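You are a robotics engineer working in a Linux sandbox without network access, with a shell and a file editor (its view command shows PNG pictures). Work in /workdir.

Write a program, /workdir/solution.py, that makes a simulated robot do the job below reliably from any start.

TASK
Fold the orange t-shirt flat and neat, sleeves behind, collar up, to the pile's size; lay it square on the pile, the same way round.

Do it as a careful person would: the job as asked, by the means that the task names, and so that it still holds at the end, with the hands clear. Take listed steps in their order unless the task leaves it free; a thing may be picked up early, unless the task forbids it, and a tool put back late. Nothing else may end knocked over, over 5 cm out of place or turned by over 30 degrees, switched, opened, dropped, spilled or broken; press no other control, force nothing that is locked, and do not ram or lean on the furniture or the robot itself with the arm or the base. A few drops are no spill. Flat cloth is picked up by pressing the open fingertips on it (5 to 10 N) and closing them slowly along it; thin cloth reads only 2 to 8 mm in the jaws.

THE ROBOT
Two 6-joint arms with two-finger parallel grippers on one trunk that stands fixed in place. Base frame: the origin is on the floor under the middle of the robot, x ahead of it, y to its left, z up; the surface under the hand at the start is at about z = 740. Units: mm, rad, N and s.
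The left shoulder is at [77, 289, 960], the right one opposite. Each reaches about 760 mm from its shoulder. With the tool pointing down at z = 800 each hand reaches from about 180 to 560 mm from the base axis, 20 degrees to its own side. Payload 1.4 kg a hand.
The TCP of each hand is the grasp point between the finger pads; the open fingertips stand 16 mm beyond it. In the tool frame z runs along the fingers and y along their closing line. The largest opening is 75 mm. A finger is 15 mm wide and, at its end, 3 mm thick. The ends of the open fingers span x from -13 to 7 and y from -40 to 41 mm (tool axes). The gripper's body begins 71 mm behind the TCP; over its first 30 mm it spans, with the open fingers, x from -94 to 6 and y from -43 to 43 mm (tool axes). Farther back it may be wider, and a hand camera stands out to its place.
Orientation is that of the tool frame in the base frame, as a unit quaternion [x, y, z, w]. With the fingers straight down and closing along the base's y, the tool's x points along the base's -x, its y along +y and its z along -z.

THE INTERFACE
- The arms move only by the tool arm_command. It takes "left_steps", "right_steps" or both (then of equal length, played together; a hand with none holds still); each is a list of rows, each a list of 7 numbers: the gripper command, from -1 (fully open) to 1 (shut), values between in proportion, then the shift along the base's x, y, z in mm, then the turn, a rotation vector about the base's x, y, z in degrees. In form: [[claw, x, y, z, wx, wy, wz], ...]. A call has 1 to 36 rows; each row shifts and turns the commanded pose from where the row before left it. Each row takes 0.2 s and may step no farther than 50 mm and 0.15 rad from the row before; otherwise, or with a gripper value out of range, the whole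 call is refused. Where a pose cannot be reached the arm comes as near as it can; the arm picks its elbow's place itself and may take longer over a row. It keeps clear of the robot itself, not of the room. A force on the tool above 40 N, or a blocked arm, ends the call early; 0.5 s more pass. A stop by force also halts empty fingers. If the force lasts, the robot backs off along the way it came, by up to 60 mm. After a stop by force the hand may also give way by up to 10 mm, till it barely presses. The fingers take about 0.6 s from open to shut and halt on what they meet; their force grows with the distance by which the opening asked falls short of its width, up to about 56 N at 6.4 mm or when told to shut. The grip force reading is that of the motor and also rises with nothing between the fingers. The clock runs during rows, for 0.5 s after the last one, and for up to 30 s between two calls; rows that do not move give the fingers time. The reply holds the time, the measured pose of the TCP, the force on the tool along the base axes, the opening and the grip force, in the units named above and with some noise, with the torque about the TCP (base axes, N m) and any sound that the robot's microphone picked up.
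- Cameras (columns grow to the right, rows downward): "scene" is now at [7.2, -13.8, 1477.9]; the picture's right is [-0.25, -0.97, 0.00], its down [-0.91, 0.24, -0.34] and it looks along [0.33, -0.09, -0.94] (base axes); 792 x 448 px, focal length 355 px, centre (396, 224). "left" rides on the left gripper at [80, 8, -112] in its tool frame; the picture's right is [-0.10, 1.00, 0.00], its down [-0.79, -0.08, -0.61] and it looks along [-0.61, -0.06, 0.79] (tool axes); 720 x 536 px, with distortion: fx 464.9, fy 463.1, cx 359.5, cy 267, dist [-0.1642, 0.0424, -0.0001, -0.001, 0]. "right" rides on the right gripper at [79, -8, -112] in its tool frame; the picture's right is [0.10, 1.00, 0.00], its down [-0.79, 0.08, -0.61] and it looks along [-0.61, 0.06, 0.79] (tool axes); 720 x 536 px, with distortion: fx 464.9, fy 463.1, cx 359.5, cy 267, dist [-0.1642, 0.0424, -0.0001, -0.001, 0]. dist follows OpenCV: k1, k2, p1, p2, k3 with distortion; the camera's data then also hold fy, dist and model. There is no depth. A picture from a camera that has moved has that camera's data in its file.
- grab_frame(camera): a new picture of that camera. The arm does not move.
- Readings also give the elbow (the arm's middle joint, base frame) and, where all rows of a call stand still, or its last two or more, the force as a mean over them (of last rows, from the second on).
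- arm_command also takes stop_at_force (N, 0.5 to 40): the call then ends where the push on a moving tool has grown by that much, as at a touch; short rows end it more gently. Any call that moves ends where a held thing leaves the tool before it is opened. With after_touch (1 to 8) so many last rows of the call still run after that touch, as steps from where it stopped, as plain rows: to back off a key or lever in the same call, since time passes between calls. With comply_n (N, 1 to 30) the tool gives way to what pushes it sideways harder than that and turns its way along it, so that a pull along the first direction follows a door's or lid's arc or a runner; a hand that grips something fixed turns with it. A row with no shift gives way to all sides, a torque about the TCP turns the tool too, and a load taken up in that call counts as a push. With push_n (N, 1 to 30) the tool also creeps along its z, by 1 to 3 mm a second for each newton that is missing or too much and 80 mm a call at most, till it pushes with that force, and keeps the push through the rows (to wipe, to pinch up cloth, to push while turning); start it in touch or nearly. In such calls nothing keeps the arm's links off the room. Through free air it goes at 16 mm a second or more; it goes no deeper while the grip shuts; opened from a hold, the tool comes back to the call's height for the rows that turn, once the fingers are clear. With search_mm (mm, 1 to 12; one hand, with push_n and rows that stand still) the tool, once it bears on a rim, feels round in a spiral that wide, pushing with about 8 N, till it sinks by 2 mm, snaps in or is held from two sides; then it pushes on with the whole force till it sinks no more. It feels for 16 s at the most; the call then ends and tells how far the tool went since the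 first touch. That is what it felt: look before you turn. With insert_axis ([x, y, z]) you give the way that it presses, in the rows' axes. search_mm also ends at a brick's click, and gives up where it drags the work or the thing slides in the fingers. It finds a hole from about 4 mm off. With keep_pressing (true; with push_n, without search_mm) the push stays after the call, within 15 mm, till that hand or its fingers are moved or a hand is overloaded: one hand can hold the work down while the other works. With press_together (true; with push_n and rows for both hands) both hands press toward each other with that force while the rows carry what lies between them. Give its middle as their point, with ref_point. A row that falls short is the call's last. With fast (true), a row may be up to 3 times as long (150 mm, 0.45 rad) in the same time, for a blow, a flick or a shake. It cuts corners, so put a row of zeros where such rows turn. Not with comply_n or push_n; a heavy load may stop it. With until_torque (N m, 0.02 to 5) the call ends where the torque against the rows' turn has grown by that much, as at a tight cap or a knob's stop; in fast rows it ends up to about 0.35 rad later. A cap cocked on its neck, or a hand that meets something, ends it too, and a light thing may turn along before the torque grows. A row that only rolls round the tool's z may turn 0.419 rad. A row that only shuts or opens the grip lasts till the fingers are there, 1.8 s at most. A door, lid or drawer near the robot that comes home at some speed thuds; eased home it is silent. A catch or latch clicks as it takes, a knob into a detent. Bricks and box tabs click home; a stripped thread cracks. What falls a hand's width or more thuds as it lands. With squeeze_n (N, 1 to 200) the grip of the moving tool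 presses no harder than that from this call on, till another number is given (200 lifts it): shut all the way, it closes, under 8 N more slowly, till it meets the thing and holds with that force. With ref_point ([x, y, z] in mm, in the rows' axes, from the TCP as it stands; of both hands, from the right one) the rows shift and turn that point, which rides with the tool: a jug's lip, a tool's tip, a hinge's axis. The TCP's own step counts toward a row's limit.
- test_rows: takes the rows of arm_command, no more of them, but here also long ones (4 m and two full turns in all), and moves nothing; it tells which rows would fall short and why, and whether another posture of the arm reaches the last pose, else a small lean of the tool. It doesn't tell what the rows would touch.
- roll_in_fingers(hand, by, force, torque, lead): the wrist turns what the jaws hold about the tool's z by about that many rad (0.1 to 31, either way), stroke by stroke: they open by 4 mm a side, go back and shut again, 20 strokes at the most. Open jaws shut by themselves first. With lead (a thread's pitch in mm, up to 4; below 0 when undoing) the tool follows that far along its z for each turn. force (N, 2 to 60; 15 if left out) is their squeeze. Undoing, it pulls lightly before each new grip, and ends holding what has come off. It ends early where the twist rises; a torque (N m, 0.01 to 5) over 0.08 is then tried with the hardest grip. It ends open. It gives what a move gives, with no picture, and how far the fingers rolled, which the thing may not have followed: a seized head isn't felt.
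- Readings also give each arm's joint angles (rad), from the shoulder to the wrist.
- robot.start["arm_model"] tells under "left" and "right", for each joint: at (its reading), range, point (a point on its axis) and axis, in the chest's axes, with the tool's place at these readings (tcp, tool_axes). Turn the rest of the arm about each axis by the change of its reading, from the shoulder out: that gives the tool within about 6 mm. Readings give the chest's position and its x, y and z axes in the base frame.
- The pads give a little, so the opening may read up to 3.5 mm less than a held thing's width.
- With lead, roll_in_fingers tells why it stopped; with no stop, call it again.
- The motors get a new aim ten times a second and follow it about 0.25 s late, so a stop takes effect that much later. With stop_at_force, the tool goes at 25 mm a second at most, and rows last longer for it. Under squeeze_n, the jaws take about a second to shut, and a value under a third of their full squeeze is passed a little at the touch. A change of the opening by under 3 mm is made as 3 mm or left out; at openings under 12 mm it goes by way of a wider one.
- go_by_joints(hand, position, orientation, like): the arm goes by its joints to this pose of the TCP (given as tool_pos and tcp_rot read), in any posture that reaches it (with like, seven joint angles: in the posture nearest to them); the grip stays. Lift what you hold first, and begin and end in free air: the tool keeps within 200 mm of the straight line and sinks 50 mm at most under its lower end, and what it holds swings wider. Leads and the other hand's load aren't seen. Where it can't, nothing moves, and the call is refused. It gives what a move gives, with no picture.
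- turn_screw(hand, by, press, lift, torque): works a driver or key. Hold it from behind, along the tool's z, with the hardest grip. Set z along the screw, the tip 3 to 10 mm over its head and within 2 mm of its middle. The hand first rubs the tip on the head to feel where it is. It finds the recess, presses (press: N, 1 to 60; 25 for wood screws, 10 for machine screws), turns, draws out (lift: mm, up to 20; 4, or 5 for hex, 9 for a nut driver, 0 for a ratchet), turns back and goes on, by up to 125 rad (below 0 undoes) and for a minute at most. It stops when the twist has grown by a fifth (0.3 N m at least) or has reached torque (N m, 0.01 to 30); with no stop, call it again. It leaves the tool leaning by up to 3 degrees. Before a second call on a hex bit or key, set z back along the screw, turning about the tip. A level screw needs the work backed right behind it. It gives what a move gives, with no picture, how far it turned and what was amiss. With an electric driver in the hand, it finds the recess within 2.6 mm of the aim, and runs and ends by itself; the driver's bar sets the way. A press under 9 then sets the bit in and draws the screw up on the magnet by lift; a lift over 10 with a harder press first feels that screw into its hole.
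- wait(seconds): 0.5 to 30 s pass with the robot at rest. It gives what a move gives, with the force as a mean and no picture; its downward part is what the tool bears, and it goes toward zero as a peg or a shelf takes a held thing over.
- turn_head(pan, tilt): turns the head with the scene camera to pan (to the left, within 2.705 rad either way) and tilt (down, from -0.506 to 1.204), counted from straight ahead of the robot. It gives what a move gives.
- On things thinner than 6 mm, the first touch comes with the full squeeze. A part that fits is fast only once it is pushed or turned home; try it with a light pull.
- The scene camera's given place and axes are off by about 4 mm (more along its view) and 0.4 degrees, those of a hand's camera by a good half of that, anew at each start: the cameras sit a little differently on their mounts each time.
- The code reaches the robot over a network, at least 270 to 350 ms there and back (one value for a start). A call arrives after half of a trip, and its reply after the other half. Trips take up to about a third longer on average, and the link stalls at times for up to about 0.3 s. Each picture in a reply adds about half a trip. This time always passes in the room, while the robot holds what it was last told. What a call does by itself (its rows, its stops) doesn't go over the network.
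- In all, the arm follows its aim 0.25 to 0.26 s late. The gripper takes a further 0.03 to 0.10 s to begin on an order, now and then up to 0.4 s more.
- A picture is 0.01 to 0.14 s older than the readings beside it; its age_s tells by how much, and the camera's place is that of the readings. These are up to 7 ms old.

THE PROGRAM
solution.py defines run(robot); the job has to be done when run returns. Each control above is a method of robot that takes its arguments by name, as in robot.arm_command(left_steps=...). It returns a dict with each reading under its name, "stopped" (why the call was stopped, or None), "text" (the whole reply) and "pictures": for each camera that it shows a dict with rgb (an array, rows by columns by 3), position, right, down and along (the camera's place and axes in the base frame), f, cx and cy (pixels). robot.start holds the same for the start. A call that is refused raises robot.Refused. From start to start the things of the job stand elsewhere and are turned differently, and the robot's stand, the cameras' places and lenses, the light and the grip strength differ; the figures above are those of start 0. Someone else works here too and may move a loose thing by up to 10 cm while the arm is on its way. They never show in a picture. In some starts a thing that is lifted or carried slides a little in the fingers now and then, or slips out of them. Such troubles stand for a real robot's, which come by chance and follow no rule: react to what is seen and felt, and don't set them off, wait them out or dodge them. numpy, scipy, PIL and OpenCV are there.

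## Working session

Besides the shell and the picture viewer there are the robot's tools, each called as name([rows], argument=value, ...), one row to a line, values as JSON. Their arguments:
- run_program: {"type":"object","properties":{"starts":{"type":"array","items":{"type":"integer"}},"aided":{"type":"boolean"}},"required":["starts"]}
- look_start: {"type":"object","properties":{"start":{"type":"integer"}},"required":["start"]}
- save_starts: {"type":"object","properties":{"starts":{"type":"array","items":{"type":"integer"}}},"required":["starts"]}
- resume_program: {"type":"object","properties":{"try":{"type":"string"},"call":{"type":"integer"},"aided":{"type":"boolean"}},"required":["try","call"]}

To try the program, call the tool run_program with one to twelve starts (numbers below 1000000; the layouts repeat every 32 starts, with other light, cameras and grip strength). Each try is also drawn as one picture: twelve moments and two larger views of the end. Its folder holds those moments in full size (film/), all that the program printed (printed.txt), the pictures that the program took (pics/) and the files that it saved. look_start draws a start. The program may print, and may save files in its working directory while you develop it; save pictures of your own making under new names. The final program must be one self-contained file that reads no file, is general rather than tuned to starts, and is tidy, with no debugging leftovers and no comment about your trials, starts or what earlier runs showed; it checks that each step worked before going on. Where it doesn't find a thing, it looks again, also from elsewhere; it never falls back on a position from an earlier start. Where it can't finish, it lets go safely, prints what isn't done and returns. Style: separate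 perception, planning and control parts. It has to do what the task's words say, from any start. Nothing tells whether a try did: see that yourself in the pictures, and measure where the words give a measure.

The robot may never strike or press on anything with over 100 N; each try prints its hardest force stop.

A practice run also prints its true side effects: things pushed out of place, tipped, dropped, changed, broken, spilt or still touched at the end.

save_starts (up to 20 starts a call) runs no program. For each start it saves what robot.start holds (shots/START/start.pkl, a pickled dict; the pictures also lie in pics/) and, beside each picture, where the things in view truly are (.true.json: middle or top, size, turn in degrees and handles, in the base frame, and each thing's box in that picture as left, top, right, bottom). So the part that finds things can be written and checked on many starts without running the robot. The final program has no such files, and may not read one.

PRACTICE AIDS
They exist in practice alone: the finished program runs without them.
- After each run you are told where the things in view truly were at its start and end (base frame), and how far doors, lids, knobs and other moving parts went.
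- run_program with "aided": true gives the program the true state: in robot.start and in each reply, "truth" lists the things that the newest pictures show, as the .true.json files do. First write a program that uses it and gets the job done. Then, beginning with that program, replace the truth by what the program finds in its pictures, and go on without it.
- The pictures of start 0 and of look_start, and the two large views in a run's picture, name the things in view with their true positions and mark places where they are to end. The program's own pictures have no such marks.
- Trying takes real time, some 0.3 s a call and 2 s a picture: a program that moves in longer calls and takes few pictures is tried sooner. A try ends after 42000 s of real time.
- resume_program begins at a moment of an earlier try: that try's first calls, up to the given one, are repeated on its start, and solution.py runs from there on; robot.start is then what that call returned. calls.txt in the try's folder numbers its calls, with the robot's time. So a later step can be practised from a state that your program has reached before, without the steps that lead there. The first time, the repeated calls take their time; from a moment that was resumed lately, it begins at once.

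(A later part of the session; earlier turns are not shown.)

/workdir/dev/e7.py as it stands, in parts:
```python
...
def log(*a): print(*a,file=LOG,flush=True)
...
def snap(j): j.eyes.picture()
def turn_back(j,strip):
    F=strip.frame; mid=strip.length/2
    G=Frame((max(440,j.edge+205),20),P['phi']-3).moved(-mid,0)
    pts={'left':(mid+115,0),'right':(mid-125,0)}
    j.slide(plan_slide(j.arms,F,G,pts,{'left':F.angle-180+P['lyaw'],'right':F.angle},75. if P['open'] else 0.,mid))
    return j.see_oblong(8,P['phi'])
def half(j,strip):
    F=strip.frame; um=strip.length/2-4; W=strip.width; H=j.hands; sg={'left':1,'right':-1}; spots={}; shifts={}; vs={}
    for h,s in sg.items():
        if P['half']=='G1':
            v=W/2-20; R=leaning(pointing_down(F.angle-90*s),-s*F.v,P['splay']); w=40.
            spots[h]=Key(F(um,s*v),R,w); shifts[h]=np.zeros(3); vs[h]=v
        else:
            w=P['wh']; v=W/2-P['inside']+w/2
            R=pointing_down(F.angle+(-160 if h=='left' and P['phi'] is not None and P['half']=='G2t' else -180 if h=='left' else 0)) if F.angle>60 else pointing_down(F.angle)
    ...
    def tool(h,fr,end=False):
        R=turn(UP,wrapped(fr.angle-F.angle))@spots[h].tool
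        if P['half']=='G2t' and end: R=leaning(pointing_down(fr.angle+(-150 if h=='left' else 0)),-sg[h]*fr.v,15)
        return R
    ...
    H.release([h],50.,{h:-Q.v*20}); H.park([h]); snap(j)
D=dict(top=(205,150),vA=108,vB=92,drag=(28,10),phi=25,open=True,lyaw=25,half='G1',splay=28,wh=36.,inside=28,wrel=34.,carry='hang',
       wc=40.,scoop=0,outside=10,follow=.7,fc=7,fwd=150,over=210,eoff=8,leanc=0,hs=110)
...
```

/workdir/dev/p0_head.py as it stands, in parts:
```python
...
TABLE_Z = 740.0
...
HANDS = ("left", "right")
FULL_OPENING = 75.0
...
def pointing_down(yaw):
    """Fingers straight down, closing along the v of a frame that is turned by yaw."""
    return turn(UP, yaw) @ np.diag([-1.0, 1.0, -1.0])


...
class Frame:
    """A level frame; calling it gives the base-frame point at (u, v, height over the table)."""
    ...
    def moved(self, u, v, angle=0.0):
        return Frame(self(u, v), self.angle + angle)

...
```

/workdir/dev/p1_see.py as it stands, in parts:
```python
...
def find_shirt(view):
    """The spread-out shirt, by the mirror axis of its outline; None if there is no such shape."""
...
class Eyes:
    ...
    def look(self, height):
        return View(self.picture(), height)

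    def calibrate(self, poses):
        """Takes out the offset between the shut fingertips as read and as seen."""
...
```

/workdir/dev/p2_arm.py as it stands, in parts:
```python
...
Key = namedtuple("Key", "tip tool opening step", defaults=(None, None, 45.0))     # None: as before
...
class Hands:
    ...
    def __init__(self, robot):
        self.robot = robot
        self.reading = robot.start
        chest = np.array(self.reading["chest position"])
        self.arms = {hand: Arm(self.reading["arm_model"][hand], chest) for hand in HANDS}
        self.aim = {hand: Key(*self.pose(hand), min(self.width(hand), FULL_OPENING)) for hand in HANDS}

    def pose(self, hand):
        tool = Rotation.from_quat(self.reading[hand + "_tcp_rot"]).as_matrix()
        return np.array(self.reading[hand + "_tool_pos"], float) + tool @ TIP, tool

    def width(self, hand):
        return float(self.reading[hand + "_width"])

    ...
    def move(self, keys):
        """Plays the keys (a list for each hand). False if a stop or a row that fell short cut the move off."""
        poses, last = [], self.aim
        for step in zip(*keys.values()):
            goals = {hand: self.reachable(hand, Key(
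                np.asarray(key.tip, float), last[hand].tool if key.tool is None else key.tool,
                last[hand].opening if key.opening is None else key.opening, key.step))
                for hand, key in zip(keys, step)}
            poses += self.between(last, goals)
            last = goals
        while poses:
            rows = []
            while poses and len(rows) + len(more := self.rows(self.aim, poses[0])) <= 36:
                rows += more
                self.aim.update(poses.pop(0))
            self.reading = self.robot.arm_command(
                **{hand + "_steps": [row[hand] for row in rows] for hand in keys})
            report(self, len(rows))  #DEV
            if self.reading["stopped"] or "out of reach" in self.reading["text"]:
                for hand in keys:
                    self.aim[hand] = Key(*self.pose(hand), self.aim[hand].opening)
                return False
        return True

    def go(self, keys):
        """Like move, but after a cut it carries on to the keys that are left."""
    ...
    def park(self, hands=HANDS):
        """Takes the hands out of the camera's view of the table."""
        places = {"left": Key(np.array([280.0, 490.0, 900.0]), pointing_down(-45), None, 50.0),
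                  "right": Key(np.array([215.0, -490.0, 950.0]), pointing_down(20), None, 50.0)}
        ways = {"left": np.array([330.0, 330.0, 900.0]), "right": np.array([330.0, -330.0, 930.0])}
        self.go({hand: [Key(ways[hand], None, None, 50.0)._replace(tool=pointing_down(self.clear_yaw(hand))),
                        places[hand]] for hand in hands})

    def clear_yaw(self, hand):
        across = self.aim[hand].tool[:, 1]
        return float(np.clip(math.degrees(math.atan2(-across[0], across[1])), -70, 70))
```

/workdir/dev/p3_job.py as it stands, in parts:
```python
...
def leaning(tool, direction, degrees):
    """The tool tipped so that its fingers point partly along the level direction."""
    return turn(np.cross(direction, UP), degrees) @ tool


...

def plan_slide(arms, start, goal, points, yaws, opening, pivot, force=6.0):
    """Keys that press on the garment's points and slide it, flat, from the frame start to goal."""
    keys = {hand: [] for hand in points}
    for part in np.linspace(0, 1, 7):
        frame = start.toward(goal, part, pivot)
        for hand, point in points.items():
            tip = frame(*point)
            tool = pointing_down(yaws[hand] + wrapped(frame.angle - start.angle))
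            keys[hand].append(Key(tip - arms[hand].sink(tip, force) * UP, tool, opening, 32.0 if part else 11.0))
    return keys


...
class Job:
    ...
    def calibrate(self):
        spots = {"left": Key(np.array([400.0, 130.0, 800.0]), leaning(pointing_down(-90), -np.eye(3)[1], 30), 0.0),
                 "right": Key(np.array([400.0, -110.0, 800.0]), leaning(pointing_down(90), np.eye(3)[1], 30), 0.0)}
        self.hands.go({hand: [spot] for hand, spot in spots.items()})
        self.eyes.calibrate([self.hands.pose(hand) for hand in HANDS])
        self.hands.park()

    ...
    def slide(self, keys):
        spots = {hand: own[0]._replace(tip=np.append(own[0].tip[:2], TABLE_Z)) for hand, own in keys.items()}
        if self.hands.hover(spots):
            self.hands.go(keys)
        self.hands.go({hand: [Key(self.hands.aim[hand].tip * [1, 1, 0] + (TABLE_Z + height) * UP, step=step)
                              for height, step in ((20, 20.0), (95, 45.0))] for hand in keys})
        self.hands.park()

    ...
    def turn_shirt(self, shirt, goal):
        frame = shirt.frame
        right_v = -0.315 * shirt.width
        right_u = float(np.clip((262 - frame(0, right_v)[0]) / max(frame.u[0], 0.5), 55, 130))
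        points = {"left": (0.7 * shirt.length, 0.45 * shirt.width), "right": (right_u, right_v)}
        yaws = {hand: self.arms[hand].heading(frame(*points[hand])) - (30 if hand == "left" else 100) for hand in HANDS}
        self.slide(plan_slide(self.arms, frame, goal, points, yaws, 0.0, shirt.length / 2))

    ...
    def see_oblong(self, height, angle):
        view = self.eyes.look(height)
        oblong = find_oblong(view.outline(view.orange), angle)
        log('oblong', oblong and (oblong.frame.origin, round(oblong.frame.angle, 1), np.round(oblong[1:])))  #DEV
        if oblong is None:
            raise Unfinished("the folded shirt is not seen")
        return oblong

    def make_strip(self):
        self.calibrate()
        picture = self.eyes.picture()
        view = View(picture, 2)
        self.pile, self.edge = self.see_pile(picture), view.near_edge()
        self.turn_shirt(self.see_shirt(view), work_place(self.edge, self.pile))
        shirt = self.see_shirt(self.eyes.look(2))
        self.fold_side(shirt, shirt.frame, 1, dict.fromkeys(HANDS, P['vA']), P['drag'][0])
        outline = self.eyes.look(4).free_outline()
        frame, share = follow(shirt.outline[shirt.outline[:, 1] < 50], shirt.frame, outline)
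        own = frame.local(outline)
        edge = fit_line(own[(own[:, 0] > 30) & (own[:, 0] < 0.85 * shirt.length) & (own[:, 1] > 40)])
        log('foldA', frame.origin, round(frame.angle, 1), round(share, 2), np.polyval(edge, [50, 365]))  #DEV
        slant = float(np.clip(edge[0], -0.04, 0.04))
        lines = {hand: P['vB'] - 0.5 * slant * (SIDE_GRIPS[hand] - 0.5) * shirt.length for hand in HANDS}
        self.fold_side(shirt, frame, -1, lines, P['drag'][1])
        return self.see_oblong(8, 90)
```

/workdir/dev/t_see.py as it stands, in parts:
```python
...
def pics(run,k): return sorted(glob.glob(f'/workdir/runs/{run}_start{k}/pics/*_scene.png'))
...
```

run_program(starts=[29,24,13,6,22,11,3,4,8,25,1,19], aided=true)

```text
start 29: the program ran to its end; ended at 108 s after 38 calls; force stops 0; side effects: none; picture: runs/009_start29/film.png
truly, at the start (base frame, mm): orange t-shirt middle [436.0, 47.0, 742.0], its own corners (two of the hem, then the upper outer ends) [[200.0, 207.0, 742.0], [210.0, -126.0, 742.0], [558.0, -202.0, 743.0], [544.0, 303.0, 743.0]], the middle of its top edge [639.0, 53.0, 742.0], 100% lying open; folded blue t-shirt middle [373.0, -344.0, 771.0], turned -98.0 degrees; folded white t-shirt middle [371.0, -346.0, 750.0], turned -101.0 degrees
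truly, at the end (base frame, mm): orange t-shirt middle [436.0, 47.0, 742.0], its own corners (two of the hem, then the upper outer ends) [[200.0, 207.0, 742.0], [210.0, -126.0, 742.0], [558.0, -202.0, 743.0], [544.0, 303.0, 743.0]], the middle of its top edge [639.0, 53.0, 742.0], 100% lying open; folded blue t-shirt middle [373.0, -344.0, 771.0], turned -98.0 degrees; folded white t-shirt middle [371.0, -346.0, 750.0], turned -101.0 degrees
truly, parts that move: washing machine start button slides from 0 (shut) to 2 (open) mm: -0 at the start, -0 to -0 on the way, -0 at the end

start 24: the program ran to its end; ended at 107 s after 38 calls; force stops 0; side effects: none; picture: runs/009_start24/film.png
truly, at the start (base frame, mm): orange t-shirt middle [471.0, 95.0, 742.0], its own corners (two of the hem, then the upper outer ends) [[231.0, 249.0, 742.0], [249.0, -84.0, 742.0], [599.0, -151.0, 743.0], [572.0, 353.0, 743.0]], the middle of its top edge [674.0, 106.0, 742.0], 100% lying open; folded blue t-shirt middle [413.0, -346.0, 771.0], turned -94.0 degrees; folded white t-shirt middle [411.0, -346.0, 750.0], turned -97.0 degrees
truly, at the end (base frame, mm): orange t-shirt middle [471.0, 95.0, 742.0], its own corners (two of the hem, then the upper outer ends) [[231.0, 249.0, 742.0], [249.0, -84.0, 742.0], [599.0, -151.0, 743.0], [572.0, 353.0, 743.0]], the middle of its top edge [674.0, 106.0, 742.0], 100% lying open; folded blue t-shirt middle [413.0, -346.0, 771.0], turned -94.0 degrees; folded white t-shirt middle [411.0, -346.0, 750.0], turned -97.0 degrees

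start 13: the program ran to its end; ended at 113 s after 39 calls; force stops 0; side effects: none; picture: runs/009_start13/film.png
truly, at the start (base frame, mm): orange t-shirt middle [438.0, -16.0, 742.0], its own corners (two of the hem, then the upper outer ends) [[211.0, 156.0, 742.0], [203.0, -177.0, 742.0], [547.0, -271.0, 743.0], [559.0, 233.0, 743.0]], the middle of its top edge [641.0, -21.0, 742.0], 100% lying open; folded blue t-shirt middle [293.0, -383.0, 771.0], turned -85.0 degrees; folded white t-shirt middle [294.0, -377.0, 750.0], turned -88.0 degrees
truly, at the end (base frame, mm): orange t-shirt middle [438.0, -16.0, 742.0], its own corners (two of the hem, then the upper outer ends) [[211.0, 156.0, 742.0], [203.0, -177.0, 742.0], [547.0, -271.0, 743.0], [559.0, 233.0, 743.0]], the middle of its top edge [641.0, -21.0, 742.0], 100% lying open; folded blue t-shirt middle [293.0, -383.0, 771.0], turned -85.0 degrees; folded white t-shirt middle [294.0, -377.0, 750.0], turned -88.0 degrees
truly, parts that move: washing machine start button slides from 0 (shut) to 2 (open) mm: -0 at the start, -0 to -0 on the way, -0 at the end

start 6: the program ran to its end; ended at 110 s after 39 calls; force stops 0; side effects: none; picture: runs/009_start6/film.png
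truly, at the start (base frame, mm): orange t-shirt middle [462.0, 21.0, 742.0], its own corners (two of the hem, then the upper outer ends) [[221.0, 173.0, 742.0], [241.0, -159.0, 742.0], [592.0, -224.0, 743.0], [561.0, 280.0, 743.0]], the middle of its top edge [665.0, 33.0, 742.0], 100% lying open; folded blue t-shirt middle [299.0, -353.0, 771.0], turned -94.0 degrees; folded white t-shirt middle [297.0, -354.0, 750.0], turned -96.0 degrees
truly, at the end (base frame, mm): orange t-shirt middle [462.0, 21.0, 742.0], its own corners (two of the hem, then the upper outer ends) [[221.0, 173.0, 742.0], [241.0, -159.0, 742.0], [592.0, -224.0, 743.0], [561.0, 280.0, 743.0]], the middle of its top edge [665.0, 33.0, 742.0], 100% lying open; folded blue t-shirt middle [299.0, -353.0, 771.0], turned -94.0 degrees; folded white t-shirt middle [297.0, -354.0, 750.0], turned -96.0 degrees
truly, parts that move: washing machine start button slides from 0 (shut) to 2 (open) mm: -0 at the start, -0 to -0 on the way, -0 at the end

start 22: the program ran to its end; ended at 115 s after 39 calls; force stops 0; side effects: none; picture: runs/009_start22/film.png
truly, at the start (base frame, mm): orange t-shirt middle [449.0, 69.0, 742.0], its own corners (two of the hem, then the upper outer ends) [[246.0, 269.0, 742.0], [195.0, -60.0, 742.0], [524.0, -198.0, 743.0], [601.0, 301.0, 743.0]], the middle of its top edge [650.0, 38.0, 742.0], 100% lying open; folded blue t-shirt middle [321.0, -323.0, 771.0], turned -84.0 degrees; folded white t-shirt middle [321.0, -316.0, 750.0], turned -87.0 degrees
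truly, at the end (base frame, mm): orange t-shirt middle [449.0, 69.0, 742.0], its own corners (two of the hem, then the upper outer ends) [[246.0, 269.0, 742.0], [195.0, -60.0, 742.0], [524.0, -198.0, 743.0], [601.0, 301.0, 743.0]], the middle of its top edge [650.0, 38.0, 742.0], 100% lying open; folded blue t-shirt middle [321.0, -323.0, 771.0], turned -84.0 degrees; folded white t-shirt middle [321.0, -316.0, 750.0], turned -87.0 degrees

start 11: the program ran to its end; ended at 115 s after 41 calls; force stops 0; side effects: none; picture: runs/009_start11/film.png
truly, at the start (base frame, mm): orange t-shirt middle [578.0, 107.0, 742.0], its own corners (two of the hem, then the upper outer ends) [[324.0, 236.0, 742.0], [374.0, -93.0, 742.0], [730.0, -125.0, 743.0], [654.0, 373.0, 743.0]], the middle of its top edge [779.0, 137.0, 742.0], 100% lying open; folded blue t-shirt middle [503.0, -341.0, 771.0], turned -77.0 degrees; folded white t-shirt middle [502.0, -332.0, 750.0], turned -80.0 degrees
truly, at the end (base frame, mm): orange t-shirt middle [576.0, 108.0, 742.0], its own corners (two of the hem, then the upper outer ends) [[324.0, 236.0, 742.0], [374.0, -93.0, 742.0], [732.0, -122.0, 742.0], [641.0, 374.0, 742.0]], the middle of its top edge [773.0, 142.0, 742.0], 100% lying open; folded blue t-shirt middle [503.0, -341.0, 771.0], turned -77.0 degrees; folded white t-shirt middle [502.0, -332.0, 750.0], turned -80.0 degrees

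start 3: the program ran to its end; ended at 106 s after 38 calls; force stops 0; side effects: none; picture: runs/009_start3/film.png
truly, at the start (base frame, mm): orange t-shirt middle [537.0, 82.0, 742.0], its own corners (two of the hem, then the upper outer ends) [[313.0, 257.0, 742.0], [299.0, -75.0, 742.0], [642.0, -175.0, 743.0], [662.0, 329.0, 743.0]], the middle of its top edge [740.0, 73.0, 742.0], 100% lying open; folded blue t-shirt middle [407.0, -243.0, 771.0], turned -99.0 degrees; folded white t-shirt middle [405.0, -245.0, 750.0], turned -101.0 degrees
truly, at the end (base frame, mm): orange t-shirt middle [537.0, 82.0, 742.0], its own corners (two of the hem, then the upper outer ends) [[313.0, 257.0, 742.0], [299.0, -75.0, 742.0], [642.0, -175.0, 743.0], [662.0, 329.0, 743.0]], the middle of its top edge [740.0, 73.0, 742.0], 100% lying open; folded blue t-shirt middle [407.0, -243.0, 771.0], turned -99.0 degrees; folded white t-shirt middle [405.0, -245.0, 750.0], turned -101.0 degrees

start 4: the program ran to its end; ended at 100 s after 35 calls; force stops 0; side effects: none; picture: runs/009_start4/film.png
truly, at the start (base frame, mm): orange t-shirt middle [424.0, 20.0, 742.0], its own corners (two of the hem, then the upper outer ends) [[199.0, 194.0, 742.0], [187.0, -139.0, 742.0], [530.0, -237.0, 743.0], [548.0, 268.0, 743.0]], the middle of its top edge [627.0, 12.0, 742.0], 100% lying open; folded blue t-shirt middle [435.0, -399.0, 771.0], turned -93.0 degrees; folded white t-shirt middle [433.0, -399.0, 750.0], turned -95.0 degrees
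truly, at the end (base frame, mm): orange t-shirt middle [424.0, 20.0, 742.0], its own corners (two of the hem, then the upper outer ends) [[199.0, 194.0, 742.0], [187.0, -139.0, 742.0], [530.0, -237.0, 743.0], [548.0, 268.0, 743.0]], the middle of its top edge [627.0, 12.0, 742.0], 100% lying open; folded blue t-shirt middle [435.0, -399.0, 771.0], turned -93.0 degrees; folded white t-shirt middle [433.0, -399.0, 750.0], turned -95.0 degrees
truly, parts that move: washing machine start button slides from 0 (shut) to 2 (open) mm: -0 at the start, -0 to -0 on the way, -0 at the end

start 8: the program ran to its end; ended at 100 s after 35 calls; force stops 0; side effects: none; picture: runs/009_start8/film.png
truly, at the start (base frame, mm): orange t-shirt middle [496.0, -72.0, 742.0], its own corners (two of the hem, then the upper outer ends) [[284.0, 119.0, 742.0], [248.0, -212.0, 742.0], [582.0, -335.0, 743.0], [638.0, 166.0, 743.0]], the middle of its top edge [698.0, -94.0, 742.0], 100% lying open; folded blue t-shirt middle [443.0, -500.0, 771.0], turned -113.0 degrees; folded white t-shirt middle [441.0, -492.0, 750.0], turned -116.0 degrees
truly, at the end (base frame, mm): orange t-shirt middle [496.0, -72.0, 742.0], its own corners (two of the hem, then the upper outer ends) [[284.0, 119.0, 742.0], [248.0, -212.0, 742.0], [582.0, -335.0, 743.0], [638.0, 166.0, 743.0]], the middle of its top edge [698.0, -94.0, 742.0], 100% lying open; folded blue t-shirt middle [443.0, -500.0, 771.0], turned -113.0 degrees; folded white t-shirt middle [441.0, -492.0, 750.0], turned -116.0 degrees

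start 25: the program ran to its end; ended at 102 s after 35 calls; force stops 0; side effects: none; picture: runs/009_start25/film.png
truly, at the start (base frame, mm): orange t-shirt middle [434.0, 24.0, 742.0], its own corners (two of the hem, then the upper outer ends) [[230.0, 223.0, 742.0], [180.0, -106.0, 742.0], [510.0, -243.0, 743.0], [585.0, 256.0, 743.0]], the middle of its top edge [635.0, -7.0, 742.0], 100% lying open; folded blue t-shirt middle [324.0, -404.0, 771.0], turned -107.0 degrees; folded white t-shirt middle [322.0, -400.0, 750.0], turned -109.0 degrees
truly, at the end (base frame, mm): orange t-shirt middle [434.0, 24.0, 742.0], its own corners (two of the hem, then the upper outer ends) [[230.0, 223.0, 742.0], [180.0, -106.0, 742.0], [510.0, -243.0, 743.0], [585.0, 256.0, 743.0]], the middle of its top edge [635.0, -7.0, 742.0], 100% lying open; folded blue t-shirt middle [324.0, -404.0, 771.0], turned -107.0 degrees; folded white t-shirt middle [322.0, -400.0, 750.0], turned -109.0 degrees

start 1: the program ran to its end; ended at 99 s after 34 calls; force stops 0; side effects: none; picture: runs/009_start1/film.png
truly, at the start (base frame, mm): orange t-shirt middle [482.0, 81.0, 742.0], its own corners (two of the hem, then the upper outer ends) [[282.0, 284.0, 742.0], [226.0, -45.0, 742.0], [553.0, -187.0, 743.0], [637.0, 310.0, 743.0]], the middle of its top edge [682.0, 47.0, 742.0], 100% lying open; folded blue t-shirt middle [368.0, -380.0, 771.0], turned -91.0 degrees; folded white t-shirt middle [366.0, -378.0, 750.0], turned -94.0 degrees
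truly, at the end (base frame, mm): orange t-shirt middle [482.0, 81.0, 742.0], its own corners (two of the hem, then the upper outer ends) [[282.0, 284.0, 742.0], [226.0, -45.0, 742.0], [553.0, -187.0, 743.0], [637.0, 310.0, 743.0]], the middle of its top edge [682.0, 47.0, 742.0], 100% lying open; folded blue t-shirt middle [368.0, -380.0, 771.0], turned -91.0 degrees; folded white t-shirt middle [366.0, -378.0, 750.0], turned -94.0 degrees

start 19: the program ran to its end; ended at 100 s after 35 calls; force stops 0; side effects: none; picture: runs/009_start19/film.png
truly, at the start (base frame, mm): orange t-shirt middle [404.0, 3.0, 742.0], its own corners (two of the hem, then the upper outer ends) [[172.0, 168.0, 742.0], [173.0, -165.0, 742.0], [520.0, -249.0, 743.0], [518.0, 256.0, 743.0]], the middle of its top edge [607.0, 4.0, 742.0], 100% lying open; folded blue t-shirt middle [302.0, -484.0, 771.0], turned -81.0 degrees; folded white t-shirt middle [302.0, -475.0, 750.0], turned -84.0 degrees
truly, at the end (base frame, mm): orange t-shirt middle [404.0, 3.0, 742.0], its own corners (two of the hem, then the upper outer ends) [[172.0, 168.0, 742.0], [173.0, -165.0, 742.0], [520.0, -249.0, 743.0], [518.0, 256.0, 743.0]], the middle of its top edge [607.0, 4.0, 742.0], 100% lying open; folded blue t-shirt middle [302.0, -484.0, 771.0], turned -81.0 degrees; folded white t-shirt middle [302.0, -475.0, 750.0], turned -84.0 degrees
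```

```bash
cd /workdir; for k in 29 24 13 6 22 11 3 4 8 25 1 19; do echo "== $k $(grep -o "'half': '[A-Za-z0-9]*'" runs/009_start$k/log.txt | head -1)"; grep -E '^(calibration|pile|shirt|!!!|UNF)' runs/009_start$k/log.txt | sed 's/array//g; s/np.float64//g' | awk '!s[$1]++' | tr '\n' ' '; echo; grep -B1 TEXT runs/009_start$k/log.txt | grep -v '^--' | cut -c1-230; done
```

```text
== 29 'half': 'G1'
calibration [([ 9., 11.]), ([22.,  5.])] pile (([ 364., -354.,  740.]), -6.9, ([219., 172.,   3.,   4.])) shirt (([196.,  33., 740.]), (2.1), 457, 336) 
== 24 'half': 'G1'
calibration [([15., 12.])] pile (([ 387., -362.,  740.]), -3.5, ([215., 171.,   3.,   5.])) shirt (([219.,  68., 740.]), (3.1), 448, 333) 
== 13 'half': 'G1'
calibration [([17., -7.]), ([11.,  7.])] pile (([ 275., -380.,  740.]), 5.4, ([213., 169.,   3.,   4.])) shirt (([192.,  -7., 740.]), (-1.4), 450, 334) 
[316s t=69.7] _dry_move<park(13)  | l [277. 492. 901.] e[-3.  2.  1.] r[ 0. -0.  0.] F[-4. -4. -2.] w75.0 g0.2 | r [ 212. -492.  947.] e[-3. -2. -3.] r[-0.  1.  0.] F[ 0.  2. -4.] w75.0 g0.1
   TEXT ['the left forearm leant on something, up to 12 N']
== 6 'half': 'G2r'
calibration [([ 14., -16.])] pile (([ 272., -336.,  740.]), -2.8, ([215., 172.,   2.,   3.])) shirt (([209.,  23., 740.]), (3.5), 440, 328) 
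== 22 'half': 'G1'
calibration [([7., 8.]), ([12., 16.])] pile (([ 310., -328.,  740.]), 6.5, ([216., 170.,   3.,   4.])) shirt (([213.,  99., 740.]), (-8.7), 447, 331) 
== 11 'half': 'G1'
calibration [([ 4., 13.]), ([ 8., -5.])] pile (([ 501., -347.,  740.]), 12.9, ([218., 172.,   2.,   4.])) shirt (([351.,  70., 740.]), (8.6), 455, 335) 
[357s t=65.8] _dry_move<slide(13) stopped in row 13 (left hand): the arm was blocked (arm near the other arm); the commanded pose is now the measured one | l [570.  89. 760.] e[-26.  26.  -4.] r[ 1.  7. 12.] F[-4.  2. -1.] w74.5 g
   TEXT ['stops so far: 1', 'stopped in row 13 (left hand): the arm was blocked (arm near the other arm); the commanded pose is now the measured one']
[362s t=67.0] _dry_move<slide(2)  | l [585.  80. 769.] e[-10.  16.   5.] r[-0.  3.  8.] F[11. -6. -1.] w74.5 g0.0 | r [378. -37. 771.] e[  5. -11.   8.] r[ 1. -1.  6.] F[-1. -2.  1.] w75.1 g0.1
   TEXT ['left hand out of reach, approached as far as the arm can: row 1 (row 1: the arm would meet the other arm; short by 5.0 mm and 0.035 rad)', 'stops so far: 1']
[365s t=68.2] _dry_move<slide(3)  | l [583.  81. 791.] e[ -2.   1. -44.] r[ 1.  3. -0.] F[12. -7.  0.] w74.5 g0.1 | r [370. -43. 775.] e[ -8.  -6. -60.] r[-1.  2.  0.] F[-0. -1. -2.] w75.1 g0.0
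   TEXT ['right hand out of reach, approached as far as the arm can: row 2 (row 2: the arm would meet the other arm; short by 13.0 mm and 0.0 rad)', 'stops so far: 1']
[367s t=69.3] _dry_move<slide(2)  | l [583.  81. 810.] e[ -2.   1. -25.] r[1. 2. 0.] F[-2.  0. -2.] w74.5 g0.1 | r [373. -40. 788.] e[ -5.  -3. -47.] r[ 0. -0. -0.] F[ 0.  0. -2.] w75.1 g0.1
   TEXT ['right hand out of reach, approached as far as the arm can: row 1 (row 1: the arm would meet the other arm; short by 19.0 mm and 0.0 rad)', 'stops so far: 1']
[374s t=72.5] _dry_move<park(12)  | l [275. 490. 910.] e[-5.  0. 10.] r[ 2. -0. -1.] F[-1. -2. -2.] w74.5 g0.1 | r [ 218. -486.  956.] e[3. 4. 6.] r[ 0. -0. -0.] F[-4.  3. -3.] w75.1 g0.1
   TEXT ['stops so far: 1']
[384s t=76.4] _dry_move<hover(15)  | l [454.  95. 781.] e[ 4.  1. 18.] r[ 1. -2.  0.] F[ 4. -0.  2.] w39.7 g0.1 | r [517. -35. 781.] e[ 6.  2. 17.] r[ 1. -0. -1.] F[-12.  -5.   1.] w40.0 g0.1
   TEXT ['stops so far: 1']
[389s t=79.3] _dry_move<pinch(9)  | l [449.  95. 779.] e[1. 1. 9.] r[ 1. -1.  0.] F[ 2. -0. -1.] w0.0 g39.9 | r [508. -39. 775.] e[ 0. -1.  4.] r[ 0.  2. -1.] F[ 2.  1. -1.] w0.0 g40.2
   TEXT ['stops so far: 1']
[395s t=81.9] _dry_move<half(8)  | l [510. 114. 987.] e[-2. -5.  9.] r[ 1. -1.  1.] F[-10.   2.  -5.] w0.0 g40.1 | r [574. -10. 977.] e[ 1.  3. -1.] r[0. 2. 0.] F[-8. -3. -3.] w0.0 g40.0
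   TEXT ['stops so far: 1']
[402s t=85.6] _dry_move<half(14)  | l [279.   9. 780.] e[ 1. -1.  9.] r[ 1. -1.  0.] F[ 3. -1.  0.] w0.0 g39.7 | r [ 342. -116.  778.] e[2. 6. 7.] r[ 1.  2. -0.] F[ 6.  3. -2.] w0.0 g39.6
   TEXT ['stops so far: 1']
[407s t=87.8] _dry_move<release(7)  | l [269.  25. 877.] e[-1. -3.  3.] r[ 1. -0.  0.] F[-1.  0. -4.] w34.0 g0.0 | r [ 349. -135.  877.] e[0. 5. 5.] r[ 1.  2. -0.] F[-3. -0. -3.] w34.0 g0.1
   TEXT ['stops so far: 1']
[414s t=91.5] _dry_move<park(14)  | l [276. 486. 911.] e[-4. -4. 11.] r[ 2. -0. -1.] F[-2. -3. -0.] w34.0 g0.0 | r [ 219. -484.  961.] e[ 4.  6. 11.] r[ 0. -1.  0.] F[-1. -1. -0.] w34.0 g0.0
   TEXT ['stops so far: 1']
[424s t=95.4] _dry_move<hover(13)  | l [276. 486. 911.] e[-4. -4. 11.] r[ 2. -0. -1.] F[-2. -3. -1.] w34.0 g0.1 | r [323. -45. 778.] e[ 5.  6. 15.] r[-0. -1.  0.] F[0. 1. 2.] w40.0 g0.1
   TEXT ['stops so far: 1']
[429s t=98.1] _dry_move<pinch(9)  | l [276. 486. 911.] e[-4. -4. 11.] r[ 2. -1. -1.] F[-2. -3. -1.] w34.0 g0.0 | r [330. -43. 783.] e[ 2.  6. 12.] r[-1. -1. -1.] F[-3. -2. -0.] w0.0 g40.0
   TEXT ['stops so far: 1']
[435s t=101.0] _dry_move<carry_hang(10)  | l [276. 487. 911.] e[-4. -3. 11.] r[ 2. -1. -1.] F[-3. -2.  0.] w34.0 g0.0 | r [ 455.   15. 1056.] e[10.  8. 16.] r[ 0. -2. -1.] F[-8. -5. -7.] w0.0 g40.0
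   TEXT ['stops so far: 1']
[442s t=104.5] _dry_move<carry_hang(11)  | l [276. 487. 911.] e[-4. -3. 11.] r[ 2. -1. -1.] F[-2. -2. -1.] w34.0 g0.0 | r [ 656. -307. 1043.] e[-1.  5. 11.] r[-1. -1. -1.] F[-15.   2.  -7.] w0.0 g39.5
   TEXT ['stops so far: 1']
[451s t=108.7] _dry_move<carry_hang(17)  | l [276. 487. 911.] e[-4. -3. 11.] r[ 2. -1. -1.] F[-2. -2. -0.] w34.0 g0.0 | r [ 398. -366.  816.] e[2. 5. 6.] r[-1.  1. -1.] F[ 6. -2. -1.] w0.0 g40.6
   TEXT ['stops so far: 1']
[455s t=111.0] _dry_move<release(7)  | l [276. 487. 911.] e[-4. -3. 11.] r[ 2. -1. -1.] F[-3. -1. -1.] w34.0 g0.1 | r [ 417. -368.  912.] e[1. 4. 2.] r[-1.  0. -1.] F[-1.  0. -4.] w49.4 g0.1
   TEXT ['stops so far: 1']
[463s t=114.9] _dry_move<park(15)  | l [276. 487. 911.] e[-4. -3. 11.] r[ 2. -1. -1.] F[-3. -2.  0.] w34.0 g0.1 | r [ 221. -489.  958.] e[6. 1. 8.] r[ 0. -1. -1.] F[ 4. -2.  0.] w49.4 g0.1
   TEXT ['stops so far: 1']
== 3 'half': 'G2r'
calibration [([7., 9.]), ([10.,  9.])] pile (([ 395., -245.,  740.]), -7.8, ([213., 170.,   4.,   5.])) shirt (([300.,  90., 740.]), (-2.5), 448, 332) 
== 4 'half': 'G2'
calibration [([-7.,  2.])] pile (([ 431., -391.,  740.]), -1.6, ([217., 172.,   2.,   4.])) shirt (([194.,  36., 740.]), (-1.8), 448, 333) 
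== 8 'half': 'G2'
calibration [([1., 6.]), ([3., 2.])] pile (([ 435., -495.,  740.]), -21.6, ([216., 170.,   3.,   5.])) shirt (([265., -46., 740.]), (-6.2), 445, 330) 
== 25 'half': 'G2'
calibration [] pile (([ 312., -401.,  740.]), -15.8, ([214., 170.,   3.,   5.])) shirt (([200.,  60., 740.]), (-8.7), 446, 331) 
== 1 'half': 'G2t'
calibration [([9., 6.]), ([10., -3.])] pile (([ 363., -381.,  740.]), -0.3, ([216., 170.,   3.,   4.])) shirt (([251., 119., 740.]), (-9.3), 451, 333) 
[270s t=70.2] _dry_move<half(20)  | l [525.  29. 984.] e[-7. -2.  6.] r[ 0. -0.  2.] F[ 2. -1.  1.] w0.0 g45.3 | r [ 530. -113.  981.] e[-2.  0.  3.] r[-0. -1.  1.] F[4. 1. 3.] w0.0 g45.0
   TEXT ['left hand out of reach, approached as far as the arm can: row 20 (row 20: joint 6 at its end (1 is at the shoulder); short by 6.0 mm and 0.035 rad)']
== 19 'half': 'G2t'
calibration [([ 4., 10.]), ([-3., -6.])] pile (([ 299., -487.,  740.]), 9.9, ([218., 174.,   1.,   4.])) shirt (([192.,   4., 740.]), (0.4), 428, 333) 
```

```bash
cd /workdir/dev; python - <<'E'
from t_see import *
ims=[]
for k in [29,8,11,19]:
    P=pics('009',k); ims.append(np.hstack([cv2.imread(P[1]),cv2.imread(P[2])]))
cv2.imwrite('/tmp/s.png',np.vstack(ims))
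E
```

```text
(no output)
```

View /tmp/s.png

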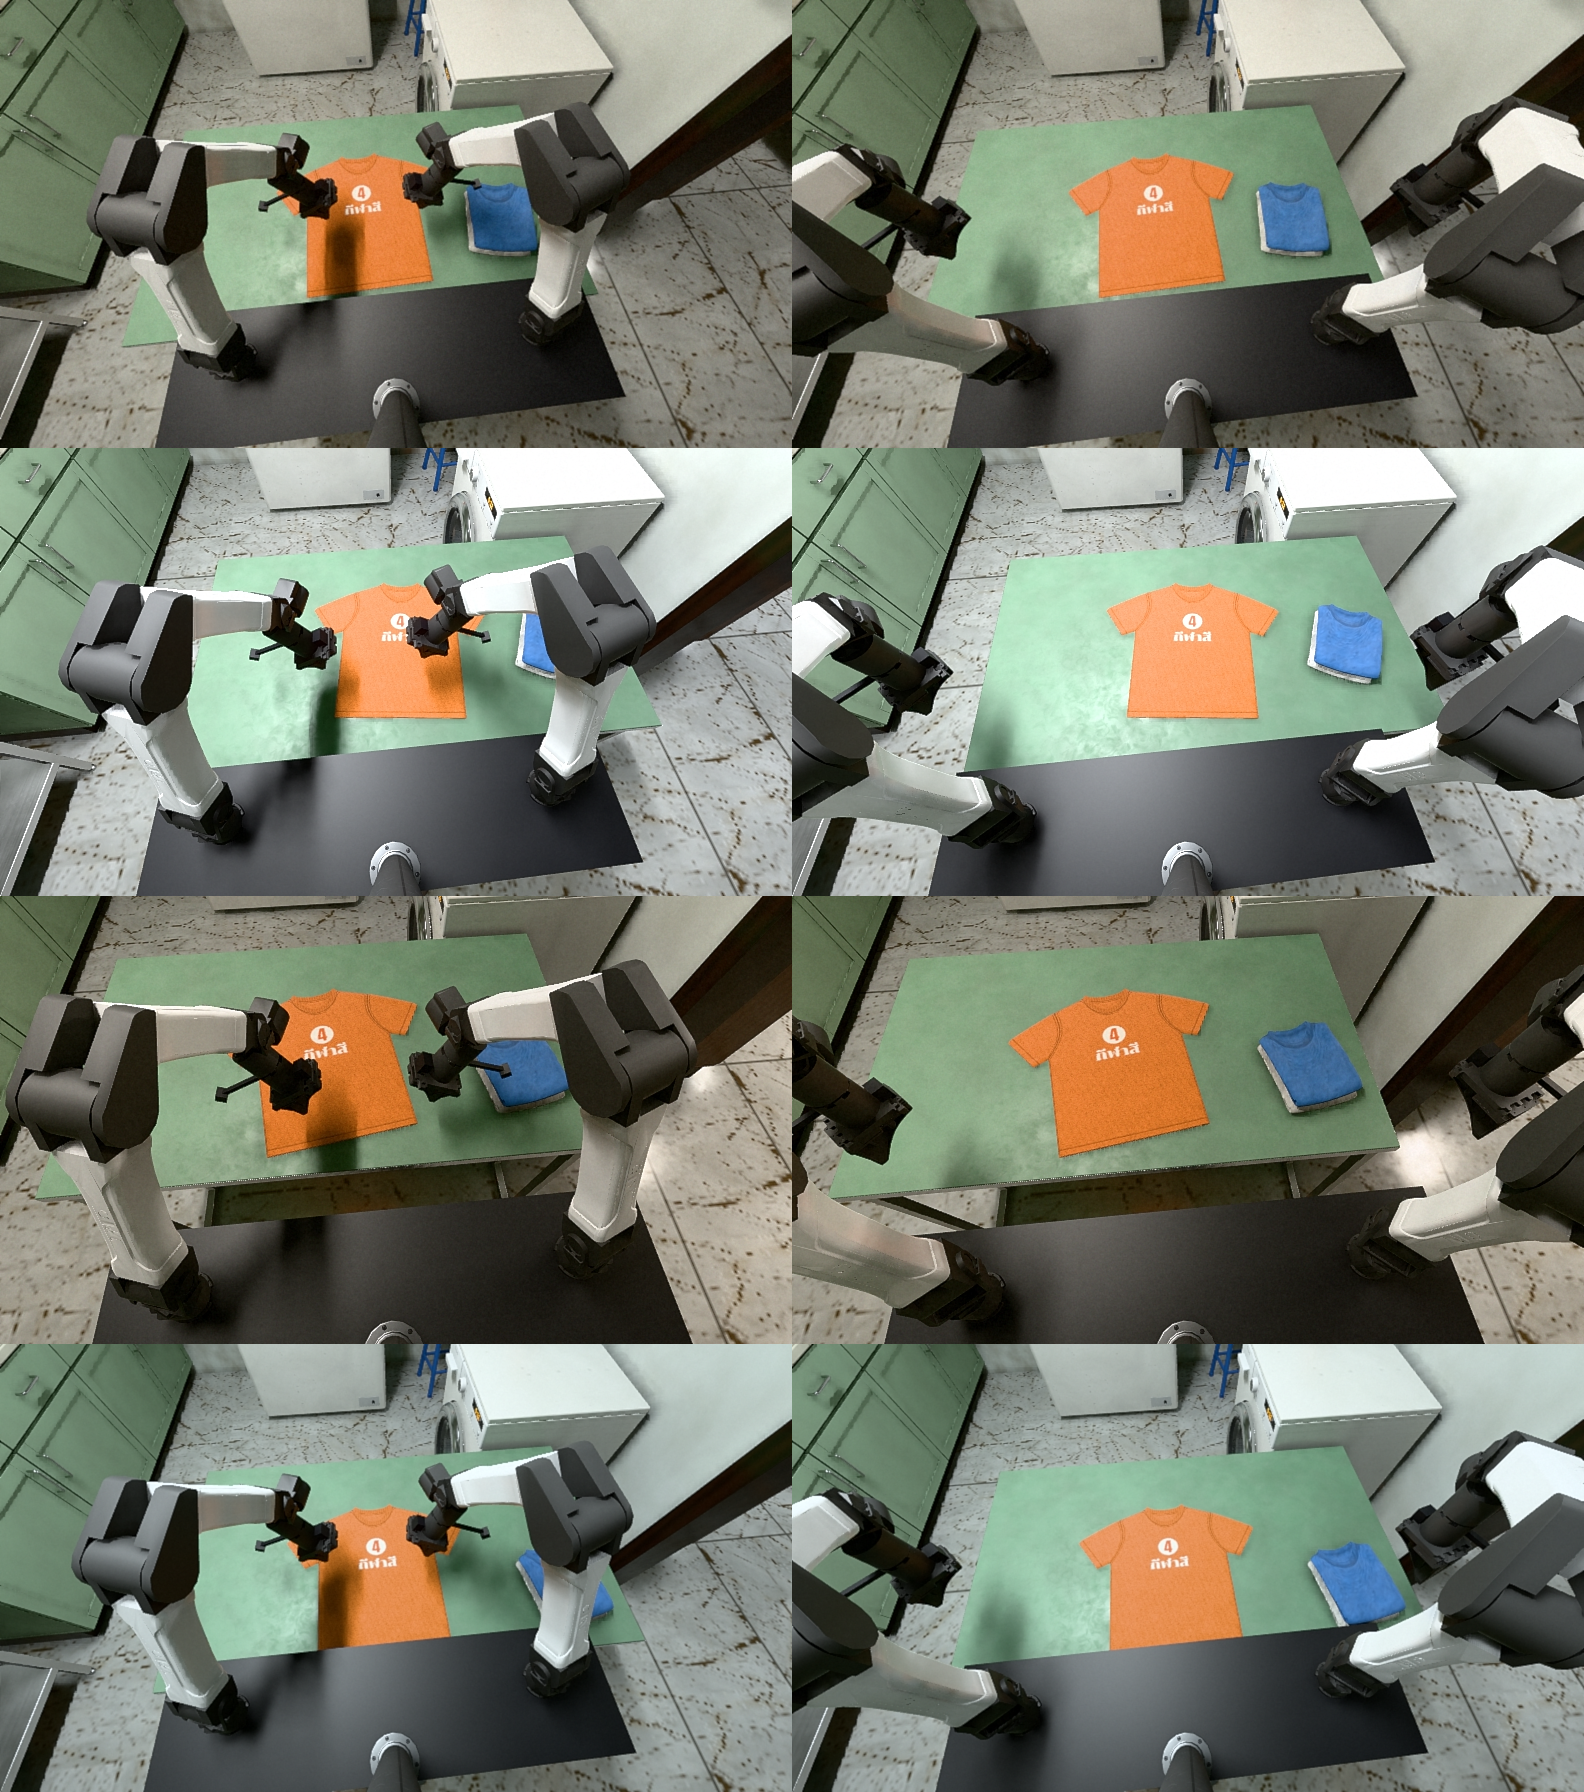

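```bash
cd /workdir/dev; python - <<'E'
import re
s=open('p3_job.py').read()
a=s.index('        spots = {"left": Key(np.array([400.0, 130.0'); b=s.index('        self.hands.go({hand: [spot] for')
s=s[:a]+'''        tool = leaning(pointing_down(0), [-1.0, 0.0, 0.0], 25)
        spots = {hand: Key(np.array([370.0, y, TABLE_Z + 55]), tool, 0.0) for hand, y in zip(HANDS, (130.0, -110.0))}
'''+s[b:]
s=s.replace("def plan_slide(arms, start, goal, points, yaws, opening, pivot","def plan_slide(arms, start, goal, points, yaws, openings, pivot").replace("tool, opening, 32.0","tool, openings[hand], 32.0").replace("points, yaws, 0.0, shirt.length / 2","points, yaws, dict.fromkeys(HANDS, 0.0), shirt.length / 2")
s=s.replace("""        self.calibrate()
        picture""","""        self.calibrate()
        true_offset(self)  #DEV
        picture""")
open('p3_job.py','w').write(s)
s=open('p2_arm.py').read()
s=s.replace("""                    self.aim[hand] = Key(*self.pose(hand), self.aim[hand].opening)
                return False""","""                    self.adopt(hand)
                self.unsure.update(keys)
                return False""")
s=s.replace("""    def width(self, hand):""","""    def adopt(self, hand):
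        self.aim[hand] = Key(*self.pose(hand), self.aim[hand].opening)

    def width(self, hand):""")
s=s.replace("""min(self.width(hand), FULL_OPENING)) for hand in HANDS}
""","""min(self.width(hand), FULL_OPENING)) for hand in HANDS}
        self.unsure = set()     # hands whose aim was taken from a reading under load
""")
a=s.index("        ways = {"); b=s.index("    def clear_yaw")
s=s[:a]+'''        ways = {"left": np.array([380.0, 340.0, 890.0]), "right": np.array([320.0, -330.0, 930.0])}
        self.go({hand: [Key(ways[hand], pointing_down(self.clear_yaw(hand)), None, 50.0), places[hand]]
                 for hand in hands})
        for hand in self.unsure.intersection(hands):
            self.adopt(hand)
        self.unsure.difference_update(hands)

'''+s[b:]
open('p2_arm.py','w').write(s)
s=open('e7.py').read()
a=s.index("def turn_back"); b=s.index("def half(")
s=s[:a]+'''def true_offset(j):
    j.eyes.offset[:]=0; sh=find_shirt(j.eyes.look(2)); t=next(t for t in j.eyes.robot.start['truth'] if 'orange' in t['name'])
    c=np.array(t['own_corners'])[:,:2]; hem=c[:2].mean(0); d=np.array(t['neck'][:2])-hem; T=Frame(hem,math.degrees(math.atan2(d[1],d[0])))
    j.eyes.offset[:]=sh.frame(sh.length-224,0)-T(226,0); log('true offset',j.eyes.offset)
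def turn_back(j,strip):
    F=strip.frame; mid=strip.length/2
    G=Frame((float(np.clip(j.edge+175,405,435)),max(0,F(mid,0)[1]-40)),P['phi']-3).moved(-mid,0)
    pts={'left':(mid+125,10),'right':(mid-135,0)}
    j.slide(plan_slide(j.arms,F,G,pts,{'left':F.angle-130,'right':F.angle},{'left':0.,'right':75. if P['open'] else 0.},mid))
    return j.see_oblong(8,P['phi'])
'''+s[b:]
s=s.replace("phi=25","phi=30").replace("(-150 if h=='left' else 0)","(-140 if h=='left' else 0)").replace("vA=108,vB=92","vA=106,vB=90")
open('e7.py','w').write(s)
E
echo "def true_offset(j): pass" >> dry.py
cat p0_head.py p1_see.py p2_arm.py p3_job.py e7.py dry.py > ../solution.py
python fake.py 29 24 13 6 22 11 3 4 8 25 1 19 2>&1 | awk '!s[$1$2$3$4$5]++' | head -40; grep '!!!' log.txt | head; grep -A22 '== start 11' log.txt | tail -3 | cut -c1-200
cat p0_head.py p1_see.py p2_arm.py p3_job.py e7.py > ../solution.py
```

```text
29 time 98
24 time 101
13 time 106
6 time 105
22 time 107
11 time 105
3 time 100
4 time 94
8 time 96
25 time 95
1 time 91
19 time 95
[3s t=53.1] _dry_move<park(13)  | l [280. 490. 900.] e[0. 0. 0.] r[0. 0. 0.] F[ 1. -0.  1.] w30.0 g0.1 | r [ 215. -490.  950.] e[ 0. -0.  0.] r[-0.  0.  0.] F[-0.  0.  1.] w30.0 g0.1
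[3s t=56.3] _dry_move<hover(12)  | l [407. 172. 764.] e[0. 0. 0.] r[0. 0. 0.] F[ 1. -0.  1.] w5 g0.1 | r [417. -88. 764.] e[ 0. -0.  0.] r[-0. -0.  0.] F[-0.  0.  1.] w75.0 g0.1
[3s t=59.7] _dry_move<slide(13)  | l [542.  73. 764.] e[ 0.  0. -0.] r[0. 0. 0.] F[ 1. -0.  1.] w5 g0.1 | r [315. -54. 763.] e[ 0. -0.  0.] r[-0.  0.  0.] F[-0.  0.  1.] w75.0 g0.1
```

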